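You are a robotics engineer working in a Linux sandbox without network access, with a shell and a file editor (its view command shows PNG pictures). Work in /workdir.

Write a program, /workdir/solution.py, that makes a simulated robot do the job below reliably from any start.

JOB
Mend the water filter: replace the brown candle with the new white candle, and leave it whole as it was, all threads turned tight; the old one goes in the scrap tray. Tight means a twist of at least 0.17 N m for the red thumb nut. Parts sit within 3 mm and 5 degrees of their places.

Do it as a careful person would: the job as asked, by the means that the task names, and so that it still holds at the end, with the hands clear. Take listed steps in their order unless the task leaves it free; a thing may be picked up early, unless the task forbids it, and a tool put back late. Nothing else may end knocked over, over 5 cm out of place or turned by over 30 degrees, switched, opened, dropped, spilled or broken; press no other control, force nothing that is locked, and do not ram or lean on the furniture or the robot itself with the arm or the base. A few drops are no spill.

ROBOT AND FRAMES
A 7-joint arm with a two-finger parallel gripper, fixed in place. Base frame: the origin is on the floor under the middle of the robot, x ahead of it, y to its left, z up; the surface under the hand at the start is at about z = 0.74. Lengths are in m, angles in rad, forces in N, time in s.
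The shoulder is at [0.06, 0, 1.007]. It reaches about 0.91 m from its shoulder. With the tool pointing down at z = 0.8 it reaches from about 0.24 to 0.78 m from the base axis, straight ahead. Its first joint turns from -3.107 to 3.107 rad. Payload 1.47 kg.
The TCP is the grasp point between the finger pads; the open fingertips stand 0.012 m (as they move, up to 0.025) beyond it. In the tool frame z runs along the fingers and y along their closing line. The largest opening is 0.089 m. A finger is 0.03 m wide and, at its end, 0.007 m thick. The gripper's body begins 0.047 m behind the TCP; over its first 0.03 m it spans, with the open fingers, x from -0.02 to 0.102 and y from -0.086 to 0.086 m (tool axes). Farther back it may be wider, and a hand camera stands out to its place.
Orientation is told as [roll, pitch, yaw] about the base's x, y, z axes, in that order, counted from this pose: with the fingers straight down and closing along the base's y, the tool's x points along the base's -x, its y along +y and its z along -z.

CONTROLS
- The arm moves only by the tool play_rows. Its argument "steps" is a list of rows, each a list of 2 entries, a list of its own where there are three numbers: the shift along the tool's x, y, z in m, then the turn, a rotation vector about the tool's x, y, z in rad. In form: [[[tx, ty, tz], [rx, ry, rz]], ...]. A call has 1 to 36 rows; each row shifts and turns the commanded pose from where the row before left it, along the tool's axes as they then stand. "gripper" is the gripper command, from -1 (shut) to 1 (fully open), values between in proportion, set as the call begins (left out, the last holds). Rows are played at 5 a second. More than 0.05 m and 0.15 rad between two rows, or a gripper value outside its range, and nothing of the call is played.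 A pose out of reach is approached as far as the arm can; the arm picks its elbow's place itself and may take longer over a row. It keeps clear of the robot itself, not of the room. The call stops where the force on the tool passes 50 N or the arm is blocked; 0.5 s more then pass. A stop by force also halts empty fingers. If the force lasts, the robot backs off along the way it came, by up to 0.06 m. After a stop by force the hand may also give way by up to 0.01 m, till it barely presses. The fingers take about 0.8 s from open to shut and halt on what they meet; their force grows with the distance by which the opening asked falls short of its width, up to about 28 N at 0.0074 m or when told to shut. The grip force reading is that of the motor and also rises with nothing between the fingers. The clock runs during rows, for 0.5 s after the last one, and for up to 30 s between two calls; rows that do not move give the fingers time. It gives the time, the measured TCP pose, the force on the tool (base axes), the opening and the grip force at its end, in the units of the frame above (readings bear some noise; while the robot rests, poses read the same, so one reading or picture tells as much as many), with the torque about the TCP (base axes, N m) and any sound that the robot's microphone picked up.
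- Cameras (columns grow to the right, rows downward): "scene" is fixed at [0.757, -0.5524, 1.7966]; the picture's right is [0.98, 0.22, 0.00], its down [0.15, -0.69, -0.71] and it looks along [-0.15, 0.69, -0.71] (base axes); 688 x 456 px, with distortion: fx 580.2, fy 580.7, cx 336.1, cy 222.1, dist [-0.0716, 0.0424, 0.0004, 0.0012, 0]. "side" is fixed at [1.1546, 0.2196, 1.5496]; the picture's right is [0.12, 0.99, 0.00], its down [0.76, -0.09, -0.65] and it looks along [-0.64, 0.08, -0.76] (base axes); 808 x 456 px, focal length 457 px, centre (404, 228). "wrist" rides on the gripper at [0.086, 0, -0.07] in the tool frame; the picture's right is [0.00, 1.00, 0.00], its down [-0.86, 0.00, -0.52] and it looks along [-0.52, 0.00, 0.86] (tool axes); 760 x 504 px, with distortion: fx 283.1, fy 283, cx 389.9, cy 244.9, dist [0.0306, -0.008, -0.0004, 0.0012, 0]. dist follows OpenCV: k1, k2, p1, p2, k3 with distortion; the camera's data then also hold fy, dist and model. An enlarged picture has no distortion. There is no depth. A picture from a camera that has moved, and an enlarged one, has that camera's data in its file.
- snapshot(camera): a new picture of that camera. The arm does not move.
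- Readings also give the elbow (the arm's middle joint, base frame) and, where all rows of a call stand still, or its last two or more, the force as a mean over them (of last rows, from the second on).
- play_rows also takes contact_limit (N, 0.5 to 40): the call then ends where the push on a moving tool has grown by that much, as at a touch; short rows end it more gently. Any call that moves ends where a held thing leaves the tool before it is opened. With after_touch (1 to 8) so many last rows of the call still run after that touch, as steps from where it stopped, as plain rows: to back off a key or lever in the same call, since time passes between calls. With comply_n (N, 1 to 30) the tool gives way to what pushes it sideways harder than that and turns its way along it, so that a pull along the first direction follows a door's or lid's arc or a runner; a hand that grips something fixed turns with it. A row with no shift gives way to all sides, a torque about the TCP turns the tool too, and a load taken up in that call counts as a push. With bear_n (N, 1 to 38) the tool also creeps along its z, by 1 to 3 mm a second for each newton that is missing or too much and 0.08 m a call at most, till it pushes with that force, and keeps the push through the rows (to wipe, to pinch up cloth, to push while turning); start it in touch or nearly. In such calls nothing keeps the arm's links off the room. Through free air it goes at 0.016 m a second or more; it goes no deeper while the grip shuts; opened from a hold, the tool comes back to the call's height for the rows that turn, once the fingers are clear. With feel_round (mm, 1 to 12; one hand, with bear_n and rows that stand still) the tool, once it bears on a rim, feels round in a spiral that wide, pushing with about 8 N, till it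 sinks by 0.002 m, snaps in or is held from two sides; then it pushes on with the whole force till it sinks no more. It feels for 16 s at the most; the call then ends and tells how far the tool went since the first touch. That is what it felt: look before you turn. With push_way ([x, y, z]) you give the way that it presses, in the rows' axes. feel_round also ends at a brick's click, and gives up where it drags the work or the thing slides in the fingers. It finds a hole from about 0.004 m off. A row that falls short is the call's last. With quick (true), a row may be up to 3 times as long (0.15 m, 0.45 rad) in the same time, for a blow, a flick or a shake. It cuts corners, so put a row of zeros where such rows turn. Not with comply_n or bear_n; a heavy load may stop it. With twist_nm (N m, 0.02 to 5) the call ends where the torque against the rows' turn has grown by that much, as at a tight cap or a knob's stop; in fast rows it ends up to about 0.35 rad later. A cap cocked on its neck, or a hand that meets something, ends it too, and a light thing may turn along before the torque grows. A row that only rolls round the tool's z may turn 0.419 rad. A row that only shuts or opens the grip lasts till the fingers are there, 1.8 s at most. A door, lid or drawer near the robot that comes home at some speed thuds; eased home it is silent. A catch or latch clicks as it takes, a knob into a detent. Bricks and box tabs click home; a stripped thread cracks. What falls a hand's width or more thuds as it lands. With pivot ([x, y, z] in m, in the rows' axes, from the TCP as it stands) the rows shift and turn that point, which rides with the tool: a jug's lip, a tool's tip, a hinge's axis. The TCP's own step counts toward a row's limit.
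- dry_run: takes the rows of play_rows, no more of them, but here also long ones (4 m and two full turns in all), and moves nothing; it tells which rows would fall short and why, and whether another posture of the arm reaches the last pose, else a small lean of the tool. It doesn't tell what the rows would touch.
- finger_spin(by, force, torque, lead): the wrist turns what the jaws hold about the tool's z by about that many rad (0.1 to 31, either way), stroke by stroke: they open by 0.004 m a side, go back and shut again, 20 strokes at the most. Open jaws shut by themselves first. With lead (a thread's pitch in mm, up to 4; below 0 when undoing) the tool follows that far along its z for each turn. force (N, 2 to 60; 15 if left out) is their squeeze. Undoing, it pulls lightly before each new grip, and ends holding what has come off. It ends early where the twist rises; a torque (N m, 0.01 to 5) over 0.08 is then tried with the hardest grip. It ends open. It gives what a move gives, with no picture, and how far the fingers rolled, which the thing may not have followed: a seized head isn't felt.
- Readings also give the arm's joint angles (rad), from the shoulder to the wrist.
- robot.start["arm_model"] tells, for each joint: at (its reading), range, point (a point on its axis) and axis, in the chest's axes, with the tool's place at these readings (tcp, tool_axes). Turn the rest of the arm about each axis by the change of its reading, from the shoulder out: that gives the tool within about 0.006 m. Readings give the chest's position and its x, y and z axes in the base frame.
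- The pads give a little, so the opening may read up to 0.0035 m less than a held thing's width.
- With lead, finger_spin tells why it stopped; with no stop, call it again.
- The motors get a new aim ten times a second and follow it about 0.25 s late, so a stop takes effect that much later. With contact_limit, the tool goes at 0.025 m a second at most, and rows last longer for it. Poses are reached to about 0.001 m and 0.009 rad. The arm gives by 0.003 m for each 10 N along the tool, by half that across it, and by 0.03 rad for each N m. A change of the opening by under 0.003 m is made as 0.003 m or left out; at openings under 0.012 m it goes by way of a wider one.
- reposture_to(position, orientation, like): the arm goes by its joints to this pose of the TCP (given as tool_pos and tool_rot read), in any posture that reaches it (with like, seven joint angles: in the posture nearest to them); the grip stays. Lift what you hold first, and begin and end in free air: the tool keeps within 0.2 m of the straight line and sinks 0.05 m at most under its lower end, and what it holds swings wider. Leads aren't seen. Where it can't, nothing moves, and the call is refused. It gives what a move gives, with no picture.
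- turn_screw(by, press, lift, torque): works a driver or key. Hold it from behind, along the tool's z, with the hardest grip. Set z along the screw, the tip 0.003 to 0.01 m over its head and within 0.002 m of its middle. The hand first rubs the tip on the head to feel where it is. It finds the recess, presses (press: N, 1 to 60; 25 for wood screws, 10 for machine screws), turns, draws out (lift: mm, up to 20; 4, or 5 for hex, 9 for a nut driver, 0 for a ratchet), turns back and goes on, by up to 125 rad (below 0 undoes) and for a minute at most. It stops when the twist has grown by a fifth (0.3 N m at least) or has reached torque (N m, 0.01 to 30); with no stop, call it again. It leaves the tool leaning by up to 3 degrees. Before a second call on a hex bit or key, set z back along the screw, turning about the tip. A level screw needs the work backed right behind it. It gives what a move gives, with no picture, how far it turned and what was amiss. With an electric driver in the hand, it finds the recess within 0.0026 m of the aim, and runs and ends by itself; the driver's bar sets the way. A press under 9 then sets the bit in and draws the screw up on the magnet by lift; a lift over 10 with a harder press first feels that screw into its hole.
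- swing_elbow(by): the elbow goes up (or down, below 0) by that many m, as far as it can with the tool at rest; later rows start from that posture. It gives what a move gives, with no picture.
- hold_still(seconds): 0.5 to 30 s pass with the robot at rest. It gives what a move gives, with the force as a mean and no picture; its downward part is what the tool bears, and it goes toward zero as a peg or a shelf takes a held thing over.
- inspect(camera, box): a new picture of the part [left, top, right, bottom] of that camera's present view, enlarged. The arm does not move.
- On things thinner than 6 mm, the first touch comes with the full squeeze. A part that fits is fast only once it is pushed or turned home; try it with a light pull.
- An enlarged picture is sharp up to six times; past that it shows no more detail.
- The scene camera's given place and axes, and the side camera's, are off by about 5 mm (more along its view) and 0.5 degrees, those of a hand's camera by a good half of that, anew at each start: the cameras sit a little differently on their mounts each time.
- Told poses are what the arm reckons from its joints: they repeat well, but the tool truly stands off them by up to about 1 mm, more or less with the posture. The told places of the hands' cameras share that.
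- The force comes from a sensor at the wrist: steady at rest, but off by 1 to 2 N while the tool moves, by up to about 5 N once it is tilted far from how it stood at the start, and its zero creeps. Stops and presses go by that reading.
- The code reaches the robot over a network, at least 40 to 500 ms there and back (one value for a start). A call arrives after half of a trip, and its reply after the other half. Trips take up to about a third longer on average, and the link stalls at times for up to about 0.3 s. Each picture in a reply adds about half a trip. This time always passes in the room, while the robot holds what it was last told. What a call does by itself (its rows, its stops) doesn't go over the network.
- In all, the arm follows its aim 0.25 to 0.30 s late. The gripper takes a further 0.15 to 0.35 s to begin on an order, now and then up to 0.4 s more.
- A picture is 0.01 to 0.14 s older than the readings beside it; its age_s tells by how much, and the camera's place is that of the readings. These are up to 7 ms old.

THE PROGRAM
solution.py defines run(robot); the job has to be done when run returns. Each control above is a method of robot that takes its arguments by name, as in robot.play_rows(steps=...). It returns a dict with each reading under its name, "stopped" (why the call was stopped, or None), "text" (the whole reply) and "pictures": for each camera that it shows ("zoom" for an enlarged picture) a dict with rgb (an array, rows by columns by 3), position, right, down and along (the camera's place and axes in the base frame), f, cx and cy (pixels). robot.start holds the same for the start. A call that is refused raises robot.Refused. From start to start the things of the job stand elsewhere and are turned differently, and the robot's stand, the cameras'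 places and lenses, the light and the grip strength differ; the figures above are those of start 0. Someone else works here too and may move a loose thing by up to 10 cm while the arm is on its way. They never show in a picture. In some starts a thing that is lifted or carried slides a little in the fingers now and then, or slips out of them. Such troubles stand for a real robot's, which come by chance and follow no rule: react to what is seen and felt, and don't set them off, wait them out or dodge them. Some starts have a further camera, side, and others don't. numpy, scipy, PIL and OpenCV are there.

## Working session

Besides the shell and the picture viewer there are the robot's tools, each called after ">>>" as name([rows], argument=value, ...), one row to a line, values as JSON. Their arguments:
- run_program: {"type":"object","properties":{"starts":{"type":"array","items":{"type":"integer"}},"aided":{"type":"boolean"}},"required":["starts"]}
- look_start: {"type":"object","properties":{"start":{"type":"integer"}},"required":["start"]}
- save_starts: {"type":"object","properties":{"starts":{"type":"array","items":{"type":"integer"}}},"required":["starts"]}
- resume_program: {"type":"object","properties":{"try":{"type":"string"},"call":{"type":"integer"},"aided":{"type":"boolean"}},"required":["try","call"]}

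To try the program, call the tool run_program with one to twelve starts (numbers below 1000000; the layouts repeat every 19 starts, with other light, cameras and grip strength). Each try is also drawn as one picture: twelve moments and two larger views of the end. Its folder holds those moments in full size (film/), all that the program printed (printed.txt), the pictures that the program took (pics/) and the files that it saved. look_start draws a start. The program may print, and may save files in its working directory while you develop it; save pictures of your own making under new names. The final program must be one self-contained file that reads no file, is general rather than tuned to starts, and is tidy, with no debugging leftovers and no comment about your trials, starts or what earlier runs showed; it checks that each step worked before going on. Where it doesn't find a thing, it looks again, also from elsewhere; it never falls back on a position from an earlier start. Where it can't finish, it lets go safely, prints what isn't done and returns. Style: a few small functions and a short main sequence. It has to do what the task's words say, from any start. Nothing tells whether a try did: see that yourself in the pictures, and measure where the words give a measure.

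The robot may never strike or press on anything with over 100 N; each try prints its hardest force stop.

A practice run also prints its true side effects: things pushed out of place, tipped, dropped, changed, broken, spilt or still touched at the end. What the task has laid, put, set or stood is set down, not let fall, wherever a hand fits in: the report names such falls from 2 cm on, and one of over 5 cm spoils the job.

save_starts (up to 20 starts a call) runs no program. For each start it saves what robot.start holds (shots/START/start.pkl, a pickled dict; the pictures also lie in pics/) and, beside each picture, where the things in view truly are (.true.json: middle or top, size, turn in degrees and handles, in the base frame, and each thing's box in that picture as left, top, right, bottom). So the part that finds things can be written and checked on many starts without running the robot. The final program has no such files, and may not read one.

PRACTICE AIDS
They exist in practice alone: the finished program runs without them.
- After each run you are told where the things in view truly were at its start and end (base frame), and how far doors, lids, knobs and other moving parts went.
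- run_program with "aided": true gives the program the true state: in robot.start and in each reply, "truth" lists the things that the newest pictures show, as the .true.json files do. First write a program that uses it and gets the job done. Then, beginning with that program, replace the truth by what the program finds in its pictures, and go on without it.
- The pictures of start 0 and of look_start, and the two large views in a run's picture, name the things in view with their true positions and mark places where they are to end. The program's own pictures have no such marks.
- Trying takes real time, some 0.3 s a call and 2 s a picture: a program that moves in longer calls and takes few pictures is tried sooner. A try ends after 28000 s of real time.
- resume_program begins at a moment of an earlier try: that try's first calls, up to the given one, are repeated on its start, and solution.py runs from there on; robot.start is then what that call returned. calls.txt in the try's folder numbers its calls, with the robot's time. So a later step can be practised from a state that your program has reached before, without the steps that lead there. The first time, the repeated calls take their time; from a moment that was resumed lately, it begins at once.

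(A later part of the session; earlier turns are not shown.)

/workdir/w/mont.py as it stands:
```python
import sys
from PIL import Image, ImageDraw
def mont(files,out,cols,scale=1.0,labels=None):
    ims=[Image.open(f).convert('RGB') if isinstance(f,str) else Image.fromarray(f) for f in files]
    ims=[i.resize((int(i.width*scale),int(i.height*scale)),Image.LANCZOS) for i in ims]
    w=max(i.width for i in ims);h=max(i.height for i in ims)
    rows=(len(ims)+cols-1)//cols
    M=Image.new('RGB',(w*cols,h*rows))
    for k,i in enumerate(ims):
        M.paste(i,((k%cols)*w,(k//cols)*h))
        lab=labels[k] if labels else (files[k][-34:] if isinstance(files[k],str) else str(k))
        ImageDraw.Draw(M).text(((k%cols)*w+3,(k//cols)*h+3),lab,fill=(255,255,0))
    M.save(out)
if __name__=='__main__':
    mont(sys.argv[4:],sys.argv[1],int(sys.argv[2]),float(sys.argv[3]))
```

```bash
cd /workdir && sed -n '/put_on housing/,$p' runs/010_start3/log.txt | grep -v "true" | cut -c1-170
```

```text
 444.8  put_on housing 
 448.0   fit blue+glass 0.86 (0.4022 0.1588 0.7406 y-0.79 t0.00) d [ 0.3 -0.2  0. ] d036
 448.0   pick housing 
 453.0    fit blue+glass 0.86 (0.4023 0.1587 0.7406 y-0.79 t0.00) d [ 0.1 -0.1  0. ] d037
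 459.0    . 11 4 [0.4016, 0.1585, 0.8259] j7 -1.979 F [0.7, 0.0, 0.6] T 0.0 o 0.0764 0.0 
 467.8   mount_part (0.0004 -0.0002 -0.0844 y-0.00 t0.00)
 471.9    fit blue+brass+8 0.88 (0.5809 0.1674 0.7401 y-0.79 t0.00) d [-0.4  0.2  0. ] d038
 471.9    best blue+glass 9 0.1s 0.80 (-0.0027 -0.0000 -0.0848 y-0.00 t0.03) d039
 480.4    . 22 4 [0.5801, 0.1683, 0.8875] j7 -1.829 F [0.6, 0.1, -1.2] T 0.0 o 0.056 27.5 
 485.3    . 19 4 [0.5813, 0.1676, 0.8801] j7 -1.826 F [0.2, -0.3, -1.3] T 0.01 o 0.056 27.5 stopped in row 6: the force on the tool changed by
 486.3    best blue+glass 9 0.1s 0.77 (0.0049 -0.0000 -0.0846 y-0.00 t0.04) d040
 490.4    . 1 4 [0.5806, 0.1679, 0.8878] j7 -1.871 F [0.1, 0.3, -0.6] T 0.0 o 0.056 27.7 
 497.2    . 19 4 [0.5809, 0.1666, 0.8607] j7 -1.862 F [0.1, -0.5, 0.2] T -0.03 o 0.056 27.7 stopped in row 16: the force on the tool changed b
 498.6    best blue+glass 9 0.1s 0.73 (-0.0020 -0.0000 -0.0851 y-0.00 t0.03) d041
 503.1    . 1 4 [0.5799, 0.1683, 0.8878] j7 -1.831 F [0.2, -0.2, -0.8] T 0.0 o 0.056 27.2 
 508.1    . 19 4 [0.5805, 0.1684, 0.8799] j7 -1.829 F [-0.2, 0.2, -0.4] T 0.0 o 0.056 28.1 stopped in row 7: the force on the tool changed by
 509.4    best blue+glass 9 0.1s 0.75 (-0.0011 -0.0001 -0.0850 y-0.00 t0.03) d042
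 513.5    . 1 4 [0.5815, 0.169, 0.889] j7 -1.829 F [0.5, -0.5, -1.1] T 0.0 o 0.056 27.9 
 518.5    . 19 4 [0.5812, 0.1683, 0.8797] j7 -1.836 F [-0.2, -0.9, -0.3] T 0.05 o 0.056 28.2 stopped in row 7: the force on the tool changed by
 519.7    best blue+glass 9 0.1s 0.74 (-0.0009 0.0000 -0.0852 y-0.00 t0.03) d043
 523.9    . 1 4 [0.5788, 0.1675, 0.8886] j7 -1.838 F [0.5, 0.2, -1.2] T 0.0 o 0.056 27.6 
 529.8    . 19 4 [0.5793, 0.1671, 0.8706] j7 -1.824 F [1.2, -0.2, -1.3] T -0.01 o 0.056 27.4 stopped in row 11: the force on the tool changed b
 531.0    best blue+glass 9 0.1s 0.75 (-0.0040 -0.0001 -0.0849 y-0.00 t0.05) d044
 535.1    . 1 4 [0.5837, 0.1654, 0.8892] j7 -1.813 F [0.3, -0.2, -0.7] T 0.0 o 0.056 27.6 
 540.1    . 19 4 [0.5829, 0.1664, 0.8807] j7 -1.813 F [-0.3, 0.2, 0.9] T -0.01 o 0.056 28.2 stopped in row 7: the force on the tool changed by
 541.1    best blue+glass 9 0.1s 0.77 (-0.0029 -0.0000 -0.0847 y-0.00 t0.05) d045
 545.3    . 1 4 [0.5782, 0.1706, 0.888] j7 -1.803 F [0.5, 0.0, -0.8] T -0.01 o 0.056 27.6 
 550.1    . 19 4 [0.5777, 0.1712, 0.8809] j7 -1.803 F [-0.3, 0.2, 0.4] T 0.0 o 0.056 28.2 stopped in row 6: the force on the tool changed by
 551.1    park (-0.0029 -0.0000 -0.0847 y-0.00 t0.05)
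 556.8     best blue+glass 9 0.1s 0.76 (-0.0030 -0.0000 -0.0846 y-0.00 t0.06) d046
 563.4     . 6 4 [0.3988, 0.1612, 0.8338] j7 -1.922 F [0.2, 0.0, -0.4] T 0.0 o 0.056 27.6 
 565.2     . 7 3 [0.3991, 0.1608, 0.8252] j7 -1.874 F [0.2, -0.1, 1.1] T 0.0 o 0.056 27.7 stopped in row 6: the force on the tool changed by
 565.2     release (-0.0030 -0.0000 -0.0846 y-0.00 t0.06)
 572.1   fit blue+glass 0.86 (0.4003 0.1601 0.7402 y-0.80 t0.00) d [-0.1  1.1  0. ] d047
 572.1   pick housing 
 576.5    fit blue+glass 0.86 (0.4007 0.1599 0.7402 y-0.80 t0.00) d [ 0.4 -0.3  0. ] d048
 582.5    . 11 4 [0.4008, 0.1599, 0.8245] j7 -1.951 F [1.6, -0.5, 0.1] T -0.01 o 0.0764 0.0 
 591.3   mount_part (-0.0002 0.0001 -0.0852 y0.00 t0.00)
 595.4    fit blue+brass+8 0.90 (0.5811 0.1673 0.7401 y-0.79 t0.00) d [ 0.2 -0.1  0. ] d049
 595.4    best blue+glass 9 0.1s 0.78 (-0.0036 0.0003 -0.0854 y0.00 t0.04) d050
 603.9    . 22 4 [0.5807, 0.1671, 0.8885] j7 -1.84 F [0.1, -0.2, -0.6] T 0.0 o 0.056 27.5 
 609.7    . 19 4 [0.581, 0.1673, 0.862] j7 -1.819 F [-0.3, -0.1, 0.2] T 0.01 o 0.056 27.4 stopped in row 16: the force on the tool changed b
 611.1    best blue+glass 9 0.1s 0.76 (-0.0009 0.0003 -0.0854 y0.00 t0.01) d051
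 615.2    . 1 4 [0.5808, 0.1663, 0.8894] j7 -1.862 F [0.4, 0.1, -1.1] T 0.0 o 0.056 27.9 
 620.8    . 19 4 [0.582, 0.1667, 0.8748] j7 -1.852 F [-0.4, 0.3, -0.8] T 0.02 o 0.056 27.8 stopped in row 9: the force on the tool changed by
 622.0    best blue+glass 9 0.1s 0.76 (-0.0008 0.0004 -0.0853 y-0.00 t0.01) d052
 626.1    . 1 4 [0.5786, 0.1687, 0.8883] j7 -1.859 F [0.3, -0.2, -0.6] T 0.01 o 0.056 27.8 
 633.5    . 19 4 [0.5807, 0.1675, 0.8555] j7 -1.833 F [0.8, -0.4, 0.5] T 0.01 o 0.056 27.7 stopped in row 19: the force on the tool changed b
 633.5    release (-0.0008 0.0004 -0.0853 y-0.00 t0.01)
 640.2   fit blue+brass+10 0.86 (0.5812 0.1677 0.7401 y-0.80 t0.00) d [0.1 0.4 0. ] d053
 640.2   fit blue+glass 0.85 (0.5812 0.1678 0.7700 y-0.79 t0.00) d [ 0.1  0.1 -0.1] d054
 640.2  put_on left nut 
 644.3   fit red+brass 0.86 (0.4589 0.2418 0.7392 y-1.33 t0.00) d [-0.2  0.1  0. ] d055
 644.3   pick left nut 
 649.5    fit red+brass 0.92 (0.4597 0.2409 0.7392 y-1.36 t0.00) d [ 0.8 -0.9  0. ] d056
 655.4    . 10 4 [0.4593, 0.2414, 0.7666] j7 -1.538 F [0.3, 0.3, 0.4] T 0.0 o 0.0444 0.1 
 664.1   mount_part (-0.0003 -0.0000 -0.0266 y-0.57 t0.00)
 668.0    fit blue+brass+10 0.83 (0.5810 0.1676 0.7401 y-0.80 t0.00) d [-0.2 -0.1  0. ] d057
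 668.0    best red+brass 9 0.2s 0.86 (0.0004 0.0008 -0.0263 y-0.56 t0.01) d058
 673.0    . 3 4 [0.5483, 0.2003, 0.92] j7 -1.822 F [-0.1, 0.0, 0.2] T 0.0 o 0.0237 27.9 
 678.0    . 10 4 [0.5487, 0.2003, 0.9126] j7 -1.817 F [0.0, 0.0, 0.6] T -0.01 o 0.0237 28.3 stopped in row 6: the force on the tool changed by
 679.0    best red+brass 9 0.2s 0.85 (0.0006 0.0010 -0.0265 y-0.56 t0.01) d059
 683.2    . 1 4 [0.5496, 0.1985, 0.9203] j7 -1.838 F [0.3, 0.0, -0.1] T -0.01 o 0.0237 27.6 
 688.9    . 10 4 [0.5491, 0.1986, 0.9045] j7 -1.827 F [0.3, 0.0, 0.8] T 0.01 o 0.0237 27.5 stopped in row 10: the force on the tool changed b
 688.9    release (0.0006 0.0010 -0.0265 y-0.56 t0.01)
 694.8   fit blue+brass+13 0.90 (0.5809 0.1674 0.7401 y-0.79 t0.00) d [-0.1 -0.2  0. ] d060
 694.8   fit red+brass 0.92 (0.5484 0.2000 0.8798 y-0.79 t0.00) d [-0.  -0.   0.4] d061
 694.8  put_on right nut 
 699.3   fit red+brass 0.86 (0.3998 0.2798 0.7393 y-0.15 t0.00) d [ 0.2 -0.1  0. ] d062
 699.3   pick right nut 
 703.9    fit red+brass 0.92 (0.4005 0.2788 0.7393 y-0.24 t0.00) d [ 0.7 -1.   0. ] d063
 710.0    . 11 4 [0.4009, 0.2791, 0.7657] j7 -1.401 F [0.1, 0.3, 0.2] T -0.01 o 0.0444 0.1 
 718.2   mount_part (0.0004 -0.0000 -0.0273 y0.55 t0.01)
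 722.7    fit blue+brass+13 0.90 (0.5807 0.1672 0.7401 y-0.79 t0.00) d [-0.2 -0.1  0. ] d064
 722.7    best red+brass 9 0.2s 0.86 (0.0009 0.0007 -0.0266 y0.54 t0.01) d065
 727.8    . 3 4 [0.6121, 0.1346, 0.9205] j7 -1.958 F [0.5, 0.2, 0.1] T -0.01 o 0.0232 27.6 
 733.0    . 10 4 [0.6126, 0.1338, 0.9118] j7 -1.957 F [1.8, -1.0, -0.4] T -0.01 o 0.0232 27.5 stopped in row 8: the force on the tool changed by
 734.2    best red+brass 9 0.2s 0.83 (0.0012 0.0006 -0.0268 y0.54 t0.01) d066
 738.5    . 1 4 [0.6133, 0.1335, 0.9209] j7 -1.963 F [0.2, 0.1, 0.6] T -0.01 o 0.0232 28.4 
 744.6    . 10 4 [0.6134, 0.1338, 0.9049] j7 -1.957 F [0.1, -0.1, 0.9] T 0.01 o 0.0232 27.5 stopped in row 10: the force on the tool changed b
 744.6    release (0.0012 0.0006 -0.0268 y0.54 t0.01)
 750.7   fit blue+brass+16 0.93 (0.5807 0.1674 0.7401 y-0.79 t0.00) d [0.  0.1 0. ] d067
 750.7   fit red+brass 0.93 (0.6133 0.1349 0.8795 y-0.79 t0.00) d [0.2 0.2 0.1] d068
 750.7  tighten left nut 
 754.3   fit blue+brass+16 0.92 (0.5809 0.1673 0.7401 y-0.79 t0.00) d [ 0.2 -0.1  0. ] d069
 754.3   fit red+brass 0.92 (0.5485 0.1999 0.8802 y-0.79 t0.00) d [-0.  -0.1  0.4] d070
 759.4   fit red+brass 0.92 (0.5485 0.2000 0.8790 y-0.79 t0.00) d [-0.   0.1 -1.1] d071
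 765.6   . 11 4 [0.5483, 0.2007, 0.9047] j7 -2.435 F [-0.6, 0.1, 0.5] T 0.0 o 0.0444 0.0 
 773.3   . 13 0.1 [0.548, 0.1988, 0.9056] j7 2.611 F [0.7, -2.8, 0.4] T 0.01 o 0.0239 28.0 
 783.5   . 13 0.1 [0.5484, 0.1989, 0.9037] j7 2.609 F [-0.7, -2.3, 1.0] T 0.01 o 0.0237 27.2 
 793.8   . 13 0.1 [0.5483, 0.1992, 0.9041] j7 2.621 F [-1.7, -2.8, 2.1] T 0.0 o 0.0237 28.3 
 804.9   . 13 0.1 [0.5481, 0.199, 0.903] j7 2.608 F [-1.7, -2.6, 0.4] T 0.01 o 0.0232 28.2 
 815.1   . 13 0.1 [0.5484, 0.1991, 0.9019] j7 2.597 F [-1.6, -2.7, 0.5] T 0.02 o 0.0232 28.3 
 825.5   . 13 0.1 [0.5487, 0.1991, 0.9009] j7 2.597 F [-1.5, -2.2, 0.9] T 0.01 o 0.0232 27.6 
 835.8   . 13 0.1 [0.5488, 0.1997, 0.9] j7 2.597 F [0.0, -1.3, 0.5] T -0.02 o 0.0237 27.9 
 844.7   . 13 0.1 [0.5486, 0.1994, 0.8996] j7 -0.768 F [0.0, -0.3, 0.2] T -0.03 o 0.0237 27.1 stopped in row 5: the torque grew by the amount as
 850.8   . 1 [0.5481, 0.1993, 0.9004] j7 -2.405 F [-0.6, -3.3, 0.6] T 0.09 o 0.0237 27.6 
 851.6   . 1 [0.5481, 0.1993, 0.9003] j7 -2.358 F [1.1, -3.2, 0.4] T 0.1 o 0.0237 27.4 
 852.4   . 1 [0.5482, 0.1993, 0.9003] j7 -2.311 F [0.9, -3.0, 0.2] T 0.1 o 0.0237 28.2 
 853.2   . 1 [0.5482, 0.1993, 0.9003] j7 -2.265 F [0.6, -3.1, 0.6] T 0.14 o 0.0237 27.6 
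 854.0   . 1 [0.5483, 0.1993, 0.9003] j7 -2.218 F [0.6, -2.8, 0.0] T 0.17 o 0.0232 27.4 
 854.9   . 1 [0.5483, 0.1993, 0.9003] j7 -2.164 F [1.0, -3.3, 0.2] T 0.19 o 0.0232 27.7 
 855.7   . 1 [0.5482, 0.1994, 0.9003] j7 -2.117 F [1.3, -3.3, 0.2] T 0.17 o 0.0232 27.8 
 856.5   . 1 [0.5482, 0.1993, 0.9003] j7 -2.077 F [0.3, -2.9, 0.5] T 0.22 o 0.0232 27.9 
 857.3   . 1 [0.5482, 0.1994, 0.9002] j7 -2.025 F [-0.1, -3.3, 0.8] T 0.25 o 0.0232 28.0 
 863.2   fit blue+brass+16 0.94 (0.5807 0.1674 0.7401 y-0.79 t0.00) d [-0.2  0.1  0. ] d072
 863.2   fit red+brass 0.92 (0.5483 0.2001 0.8739 y-0.79 t0.00) d [-0.  -0.   0.8] d073
 863.2  tighten right nut 
 866.7   fit blue+brass+16 0.95 (0.5808 0.1675 0.7401 y-0.79 t0.00) d [0.1 0.1 0. ] d074
 866.7   fit red+brass 0.92 (0.6134 0.1350 0.8796 y-0.79 t0.00) d [0.1 0.  0. ] d075
 871.6   fit red+brass 0.90 (0.6133 0.1346 0.8793 y-0.79 t0.00) d [-0.1 -0.4 -0.3] d076
 877.7   . 11 4 [0.6132, 0.1345, 0.9056] j7 -2.449 F [0.3, 0.2, 0.0] T -0.01 o 0.0435 0.1 
 885.5   . 13 0.1 [0.6131, 0.134, 0.9061] j7 2.527 F [-0.8, -0.2, 3.0] T 0.01 o 0.0232 28.0 
 895.4   . 13 0.1 [0.6127, 0.1334, 0.9046] j7 2.532 F [1.0, -2.2, -0.3] T -0.01 o 0.0232 28.4 
 905.6   . 13 0.1 [0.6129, 0.1336, 0.9039] j7 2.525 F [0.9, -2.4, 2.0] T 0.02 o 0.0237 27.9 
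 915.9   . 13 0.1 [0.6131, 0.134, 0.9032] j7 2.522 F [0.0, 0.7, -0.2] T -0.03 o 0.0237 28.0 
 925.9   . 13 0.1 [0.6129, 0.1335, 0.9027] j7 2.531 F [0.5, -1.2, 2.8] T 0.0 o 0.0237 28.1 
 935.8   . 13 0.1 [0.6132, 0.1341, 0.9021] j7 2.525 F [-1.7, -2.7, 2.9] T 0.01 o 0.0239 28.0 
 946.2   . 13 0.1 [0.6132, 0.134, 0.9005] j7 2.009 F [-0.2, -1.4, 0.6] T 0.03 o 0.0239 28.0 stopped in row 13: the torque grew by the amount a
 954.0   . 1 [0.6132, 0.1342, 0.9008] j7 -2.402 F [0.2, -0.4, 0.2] T 0.03 o 0.0239 27.8 
 954.9   . 1 [0.6132, 0.1342, 0.9008] j7 -2.351 F [0.3, 0.5, 0.2] T 0.04 o 0.0239 27.4 
 955.7   . 1 [0.6132, 0.1342, 0.9007] j7 -2.307 F [0.3, 0.7, 0.3] T 0.03 o 0.0239 27.9 
 956.5   . 1 [0.6132, 0.1342, 0.9007] j7 -2.253 F [1.8, 0.6, 0.3] T 0.04 o 0.0239 27.6 
 957.3   . 1 [0.6132, 0.1343, 0.9007] j7 -2.211 F [0.1, -0.9, 0.7] T -0.01 o 0.0239 28.1 
 958.1   . 1 [0.6132, 0.1343, 0.9007] j7 -2.161 F [0.6, 0.1, 0.2] T 0.01 o 0.0239 27.8 
 958.9   . 1 [0.6132, 0.1342, 0.9007] j7 -2.117 F [-0.5, -0.9, 0.7] T -0.02 o 0.0239 27.8 
 959.8   . 1 [0.6132, 0.1342, 0.9007] j7 -2.065 F [0.3, 0.3, 0.3] T 0.07 o 0.0239 28.0 
 960.6   . 1 [0.6132, 0.1342, 0.9007] j7 -2.023 F [0.5, -0.4, 0.3] T 0.03 o 0.0239 28.1 
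 961.4   . 1 [0.6132, 0.1342, 0.9007] j7 -1.976 F [1.8, 0.9, 0.2] T 0.03 o 0.0239 27.7 
 962.2   . 1 [0.6132, 0.1342, 0.9007] j7 -1.923 F [0.6, 0.7, 0.7] T 0.03 o 0.0239 27.8 
 963.0   . 1 [0.6132, 0.1342, 0.9007] j7 -1.883 F [1.5, 1.0, 0.2] T 0.07 o 0.0239 27.9 
 963.8   . 1 [0.6133, 0.1342, 0.9007] j7 -1.834 F [0.4, 0.5, 0.3] T 0.06 o 0.0239 27.8 
 964.6   . 1 [0.6133, 0.1342, 0.9006] j7 -1.785 F [-0.4, -0.5, 1.0] T 0.04 o 0.0239 27.9 
 965.5   . 1 [0.6133, 0.1342, 0.9006] j7 -1.737 F [-0.4, -0.1, 0.8] T 0.04 o 0.0239 27.7 
 966.3   . 1 [0.6133, 0.1342, 0.9006] j7 -1.691 F [-0.9, -0.4, 1.6] T 0.03 o 0.0239 27.6 
 967.1   . 1 [0.6133, 0.1342, 0.9006] j7 -1.648 F [1.3, 0.2, 0.3] T 0.06 o 0.0239 27.7 
 967.9   . 1 [0.6133, 0.1342, 0.9006] j7 -1.6 F [2.3, 1.1, 0.3] T 0.09 o 0.0239 27.8 
 968.7   . 1 [0.6133, 0.1341, 0.9006] j7 -1.555 F [0.3, 0.2, 1.3] T 0.07 o 0.0239 27.8 
 969.5   . 1 [0.6133, 0.1342, 0.9006] j7 -1.504 F [0.0, 0.0, 0.9] T 0.05 o 0.0239 28.0 
 970.3   . 1 [0.6133, 0.1341, 0.9006] j7 -1.457 F [0.5, 0.7, 0.0] T 0.08 o 0.0239 27.4 
 971.1   . 1 [0.6133, 0.1341, 0.9006] j7 -1.41 F [0.9, 0.8, -0.2] T 0.04 o 0.0239 28.0 
 972.0   . 1 [0.6133, 0.1341, 0.9006] j7 -1.361 F [0.1, -0.1, 0.7] T 0.08 o 0.0239 28.2 
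 972.8   . 1 [0.6133, 0.1342, 0.9005] j7 -1.314 F [-1.1, -0.5, 0.3] T 0.08 o 0.0239 28.4 
 973.6   . 1 [0.6133, 0.1342, 0.9005] j7 -1.269 F [1.5, 0.0, 0.0] T 0.1 o 0.0239 28.0 
 974.4   . 1 [0.6134, 0.1342, 0.9005] j7 -1.216 F [-0.1, -0.1, 0.3] T 0.08 o 0.0239 27.8 
 975.2   . 1 [0.6133, 0.1342, 0.9005] j7 -1.166 F [1.6, 0.8, -0.3] T 0.08 o 0.0239 27.6 
 976.0   . 1 [0.6133, 0.1342, 0.9005] j7 -1.127 F [0.7, 0.0, -0.1] T 0.07 o 0.0239 27.2 
 976.9   . 1 [0.6133, 0.1341, 0.9005] j7 -1.079 F [1.1, 0.3, -0.2] T 0.12 o 0.0239 28.4 
 977.8   . 1 [0.6133, 0.1341, 0.9005] j7 -1.028 F [-0.9, -0.4, 1.3] T 0.11 o 0.0239 27.7 
 983.5   . 13 0.1 [0.6134, 0.1338, 0.9003] j7 -2.365 F [-0.1, 0.2, 0.2] T -0.03 o 0.0232 27.3 stopped in row 2: the torque grew by the amount as
 988.6   . 1 [0.6135, 0.1335, 0.8993] j7 -2.403 F [-0.5, -2.1, -0.3] T 0.06 o 0.0237 27.7 
 989.4   . 1 [0.6135, 0.1335, 0.8993] j7 -2.358 F [-2.0, -2.6, 0.3] T 0.09 o 0.0237 28.3 
 990.2   . 1 [0.6135, 0.1335, 0.8993] j7 -2.306 F [-2.2, -3.1, 0.3] T 0.1 o 0.0237 27.6 
 991.0   . 1 [0.6135, 0.1334, 0.8992] j7 -2.258 F [0.8, -2.7, 0.3] T 0.09 o 0.0237 27.8 
 991.9   . 1 [0.6135, 0.1335, 0.8992] j7 -2.213 F [-1.3, -3.2, -0.1] T 0.13 o 0.0237 28.1 
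 992.8   . 1 [0.6135, 0.1335, 0.8992] j7 -2.162 F [-1.3, -3.3, 0.1] T 0.09 o 0.0237 27.2 
 993.7   . 1 [0.6134, 0.1334, 0.8992] j7 -2.117 F [-1.9, -3.1, 0.0] T 0.13 o 0.0237 28.5 
 994.5   . 1 [0.6135, 0.1334, 0.8991] j7 -2.066 F [-1.2, -3.1, 0.2] T 0.1 o 0.0237 28.1 
 995.3   . 1 [0.6134, 0.1334, 0.8991] j7 -2.025 F [-1.4, -2.7, 0.6] T 0.19 o 0.0237 27.6 
 996.1   . 1 [0.6134, 0.1334, 0.899] j7 -1.974 F [-1.7, -2.5, 0.0] T 0.16 o 0.0232 28.2 
 997.0   . 1 [0.6134, 0.1334, 0.899] j7 -1.93 F [-2.0, -3.6, 0.4] T 0.18 o 0.0232 28.2 
 997.8   . 1 [0.6134, 0.1334, 0.899] j7 -1.885 F [-1.9, -4.1, 0.5] T 0.15 o 0.0232 28.0 
 998.6   . 1 [0.6134, 0.1334, 0.8989] j7 -1.834 F [-2.8, -3.5, 0.1] T 0.17 o 0.0232 27.4 
 999.5   . 1 [0.6134, 0.1333, 0.8989] j7 -1.789 F [-1.4, -3.5, 0.2] T 0.2 o 0.0232 27.7 
1000.5   . 1 [0.6133, 0.1333, 0.8989] j7 -1.744 F [-2.0, -3.1, -0.6] T 0.19 o 0.0232 27.7 
1001.3   . 1 [0.6133, 0.1333, 0.8989] j7 -1.696 F [-1.9, -3.9, 0.3] T 0.23 o 0.0232 27.7 
1008.4   fit blue+brass+16 0.94 (0.5807 0.1673 0.7401 y-0.79 t0.00) d [-0.1 -0.2  0. ] d077
1008.4   fit red+brass 0.93 (0.6131 0.1346 0.8734 y-0.79 t0.00) d [0.2 0.1 0.3] d078
1008.4  finish 
1011.9   fit blue+brass+16 0.93 (0.5807 0.1674 0.7401 y-0.80 t0.00) d [-0.  0.  0.] d079
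1017.2  PRINT The filter is mended.
```

```bash
cd /workdir && grep -h -A1 "best blue+glass" runs/010_start*/log.txt | grep -v "^--" | cut -c1-120; python3 w/mont.py w/m.png 2 1 runs/010_start3/d039*.jpg runs/010_start3/d040*.jpg runs/010_start1/d035*.jpg runs/010_start0/d036*.jpg
```

```text
 339.3    best blue+glass 9 0.1s 0.81 (-0.0033 -0.0002 -0.0852 y0.00 t0.04) d023
 339.3       true housing [0.1 0.3 0.8] tilt 0 2
 373.0    best blue+glass 9 0.1s 0.85 (-0.0010 -0.0003 -0.0855 y-0.00 t0.02) d022
 373.0       true housing [-0.6  0.4 -0.3] tilt 0 1
 422.3    best blue+glass 9 0.1s 0.82 (-0.0040 -0.0002 -0.0854 y-0.00 t0.04) d025
 422.3       true housing [-0.5  1.9 -0.9] tilt 0 2
 371.3    best blue+glass 9 0.1s 0.84 (-0.0015 0.0002 -0.0851 y0.00 t0.01) d023
 371.3       true housing [ 0.7 -0.1  0.2] tilt 0 0
 335.7    best blue+glass 9 0.1s 0.80 (-0.0034 0.0004 -0.0855 y0.00 t0.03) d022
 335.7       true housing [-1.4  1.3  0.2] tilt 0 2
 471.9    best blue+glass 9 0.1s 0.80 (-0.0027 -0.0000 -0.0848 y-0.00 t0.03) d039
 471.9       true housing [-1.2  1.1  0.2] tilt 1 2
 486.3    best blue+glass 9 0.1s 0.77 (0.0049 -0.0000 -0.0846 y-0.00 t0.04) d040
 486.3       true housing [ 1.9 -1.8  0.5] tilt 2 4
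 498.6    best blue+glass 9 0.1s 0.73 (-0.0020 -0.0000 -0.0851 y-0.00 t0.03) d041
 498.6       true housing [-0.1  1.1  0.2] tilt 1 3
 509.4    best blue+glass 9 0.1s 0.75 (-0.0011 -0.0001 -0.0850 y-0.00 t0.03) d042
 509.4       true housing [-0.3  0.3  0.4] tilt 1 1
 519.7    best blue+glass 9 0.1s 0.74 (-0.0009 0.0000 -0.0852 y-0.00 t0.03) d043
 519.7       true housing [ 0.7 -0.1 -0.5] tilt 0 0
 531.0    best blue+glass 9 0.1s 0.75 (-0.0040 -0.0001 -0.0849 y-0.00 t0.05) d044
 531.0       true housing [-0.7  0.8 -0.1] tilt 0 2
 541.1    best blue+glass 9 0.1s 0.77 (-0.0029 -0.0000 -0.0847 y-0.00 t0.05) d045
 541.1       true housing [ 0.2 -0.  -0.1] tilt 0 1
 556.8     best blue+glass 9 0.1s 0.76 (-0.0030 -0.0000 -0.0846 y-0.00 t0.06) d046
 556.8        true housing [0.9 0.4 0.2] tilt 3 3
 595.4    best blue+glass 9 0.1s 0.78 (-0.0036 0.0003 -0.0854 y0.00 t0.04) d050
 595.4       true housing [-0.2  1.5  0. ] tilt 0 2
 611.1    best blue+glass 9 0.1s 0.76 (-0.0009 0.0003 -0.0854 y0.00 t0.01) d051
 611.1       true housing [ 0.3  0.4 -0.4] tilt 2 1
 622.0    best blue+glass 9 0.1s 0.76 (-0.0008 0.0004 -0.0853 y-0.00 t0.01) d052
 622.0       true housing [-0.1  0.6  0.5] tilt 0 0
 369.5    best blue+glass 9 0.1s 0.84 (-0.0062 -0.0004 -0.0852 y0.00 t0.07) d023
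 369.5       true housing [-0.6  3.7 -0.5] tilt 1 4
```

View /workdir/w/m.png

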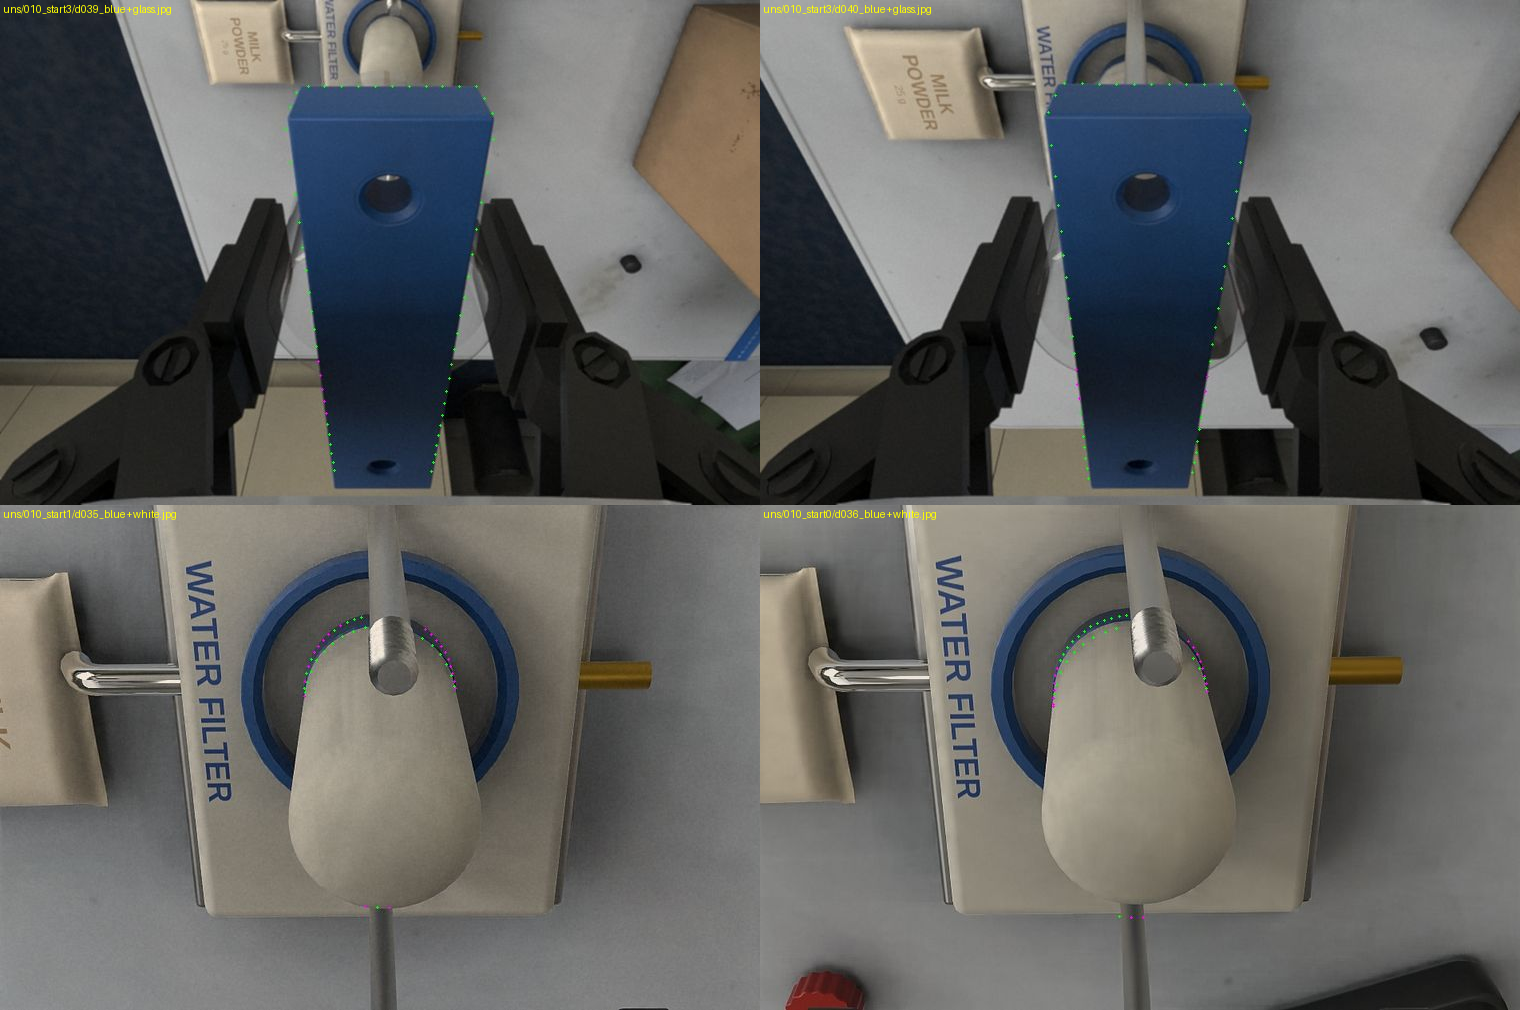

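```bash
cd /workdir && head -12 runs/010_start3/calls.txt | cut -c1-200; grep -n "dry_run" runs/010_start3/calls.txt | head -3 | cut -c1-200; wc -l runs/010_start3/calls.txt; sed -n '/mount_part/,/search/p' runs/010_start14/log.txt | cut -c1-170 | head -24; ls runs/010_start3/pics | head; ls runs/010_start3/pics | wc -l; du -sh runs; df -h . | tail -1
```

```text
1 7.7 s reposture_to
2 8.7 s play_rows
3 9.7 s play_rows
4 10.8 s play_rows
5 10.8 s snapshot
6 14.5 s play_rows
7 15.5 s play_rows
8 16.5 s play_rows
9 16.6 s inspect
10 19.7 s play_rows
11 20.7 s play_rows
12 21.7 s play_rows
96:96 169.0 s dry_run
169:169 290.4 s dry_run
187:187 313.0 s dry_run
758 runs/010_start3/calls.txt
 527.2   mount_part (-0.0004 -0.0004 -0.0749 y1.00 t0.01)
 532.0    fit blue+brass+6 0.86 (0.6812 0.2643 0.7400 y-1.00 t0.00) d [-0.2 -0.2  0. ] d035
 532.0       true base [-1.   0.7 -0. ] tilt 0 0
 532.0    best blue+white 9 0.2s 0.68 (0.0004 -0.0004 -0.0755 y0.99 t0.01) d036
 532.0       true white candle [-0.1 -0.2 -0.3] tilt 0 1
 542.0    . 22 4 [0.6812, 0.265, 0.8744] j7 -1.676 F [0.3, 0.2, -0.7] T 0.0 o 0.0355 27.9 
 548.3    . 17 4 [0.6813, 0.2645, 0.8615] j7 -1.672 F [0.3, 0.2, -1.0] T -0.01 o 0.0355 28.3 stopped in row 9: the force on the tool changed by
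 549.8    best blue+white 9 0.2s 0.64 (0.0008 -0.0002 -0.0795 y0.97 t0.10) d037
 549.8       true white candle [ 2.5 -3.6 -4.5] tilt 1 5
 555.0    . 1 4 [0.6777, 0.27, 0.8768] j7 -1.616 F [0.4, 0.4, -0.7] T -0.01 o 0.0355 27.6 
 562.7    . 17 4 [0.6777, 0.2698, 0.8523] j7 -1.595 F [0.9, 0.2, -1.3] T -0.02 o 0.0355 27.9 stopped in row 16: the force on the tool changed b
 562.7    release (0.0008 -0.0002 -0.0795 y0.97 t0.10)
 573.0   fit blue+brass+8 0.83 (0.6815 0.2643 0.7400 y-1.00 t0.00) d [0.3 0.  0. ] d038
 573.0      true base [-0.7  0.7 -0. ] tilt 0 0
 573.0   fit blue+white 0.36 (0.6816 0.2643 0.7714 y-1.00 t0.00) d [0.1 0.  1.4] d039
 573.0   search white candle 
000_scene.json
000_scene.png
000_side.json
000_side.png
000_wrist.json
000_wrist.png
006_wrist.json
006_wrist.png
011_zoom.json
011_zoom.png
174
510M	runs
/dev/vda        252G  2.0G   80G   3% /
```

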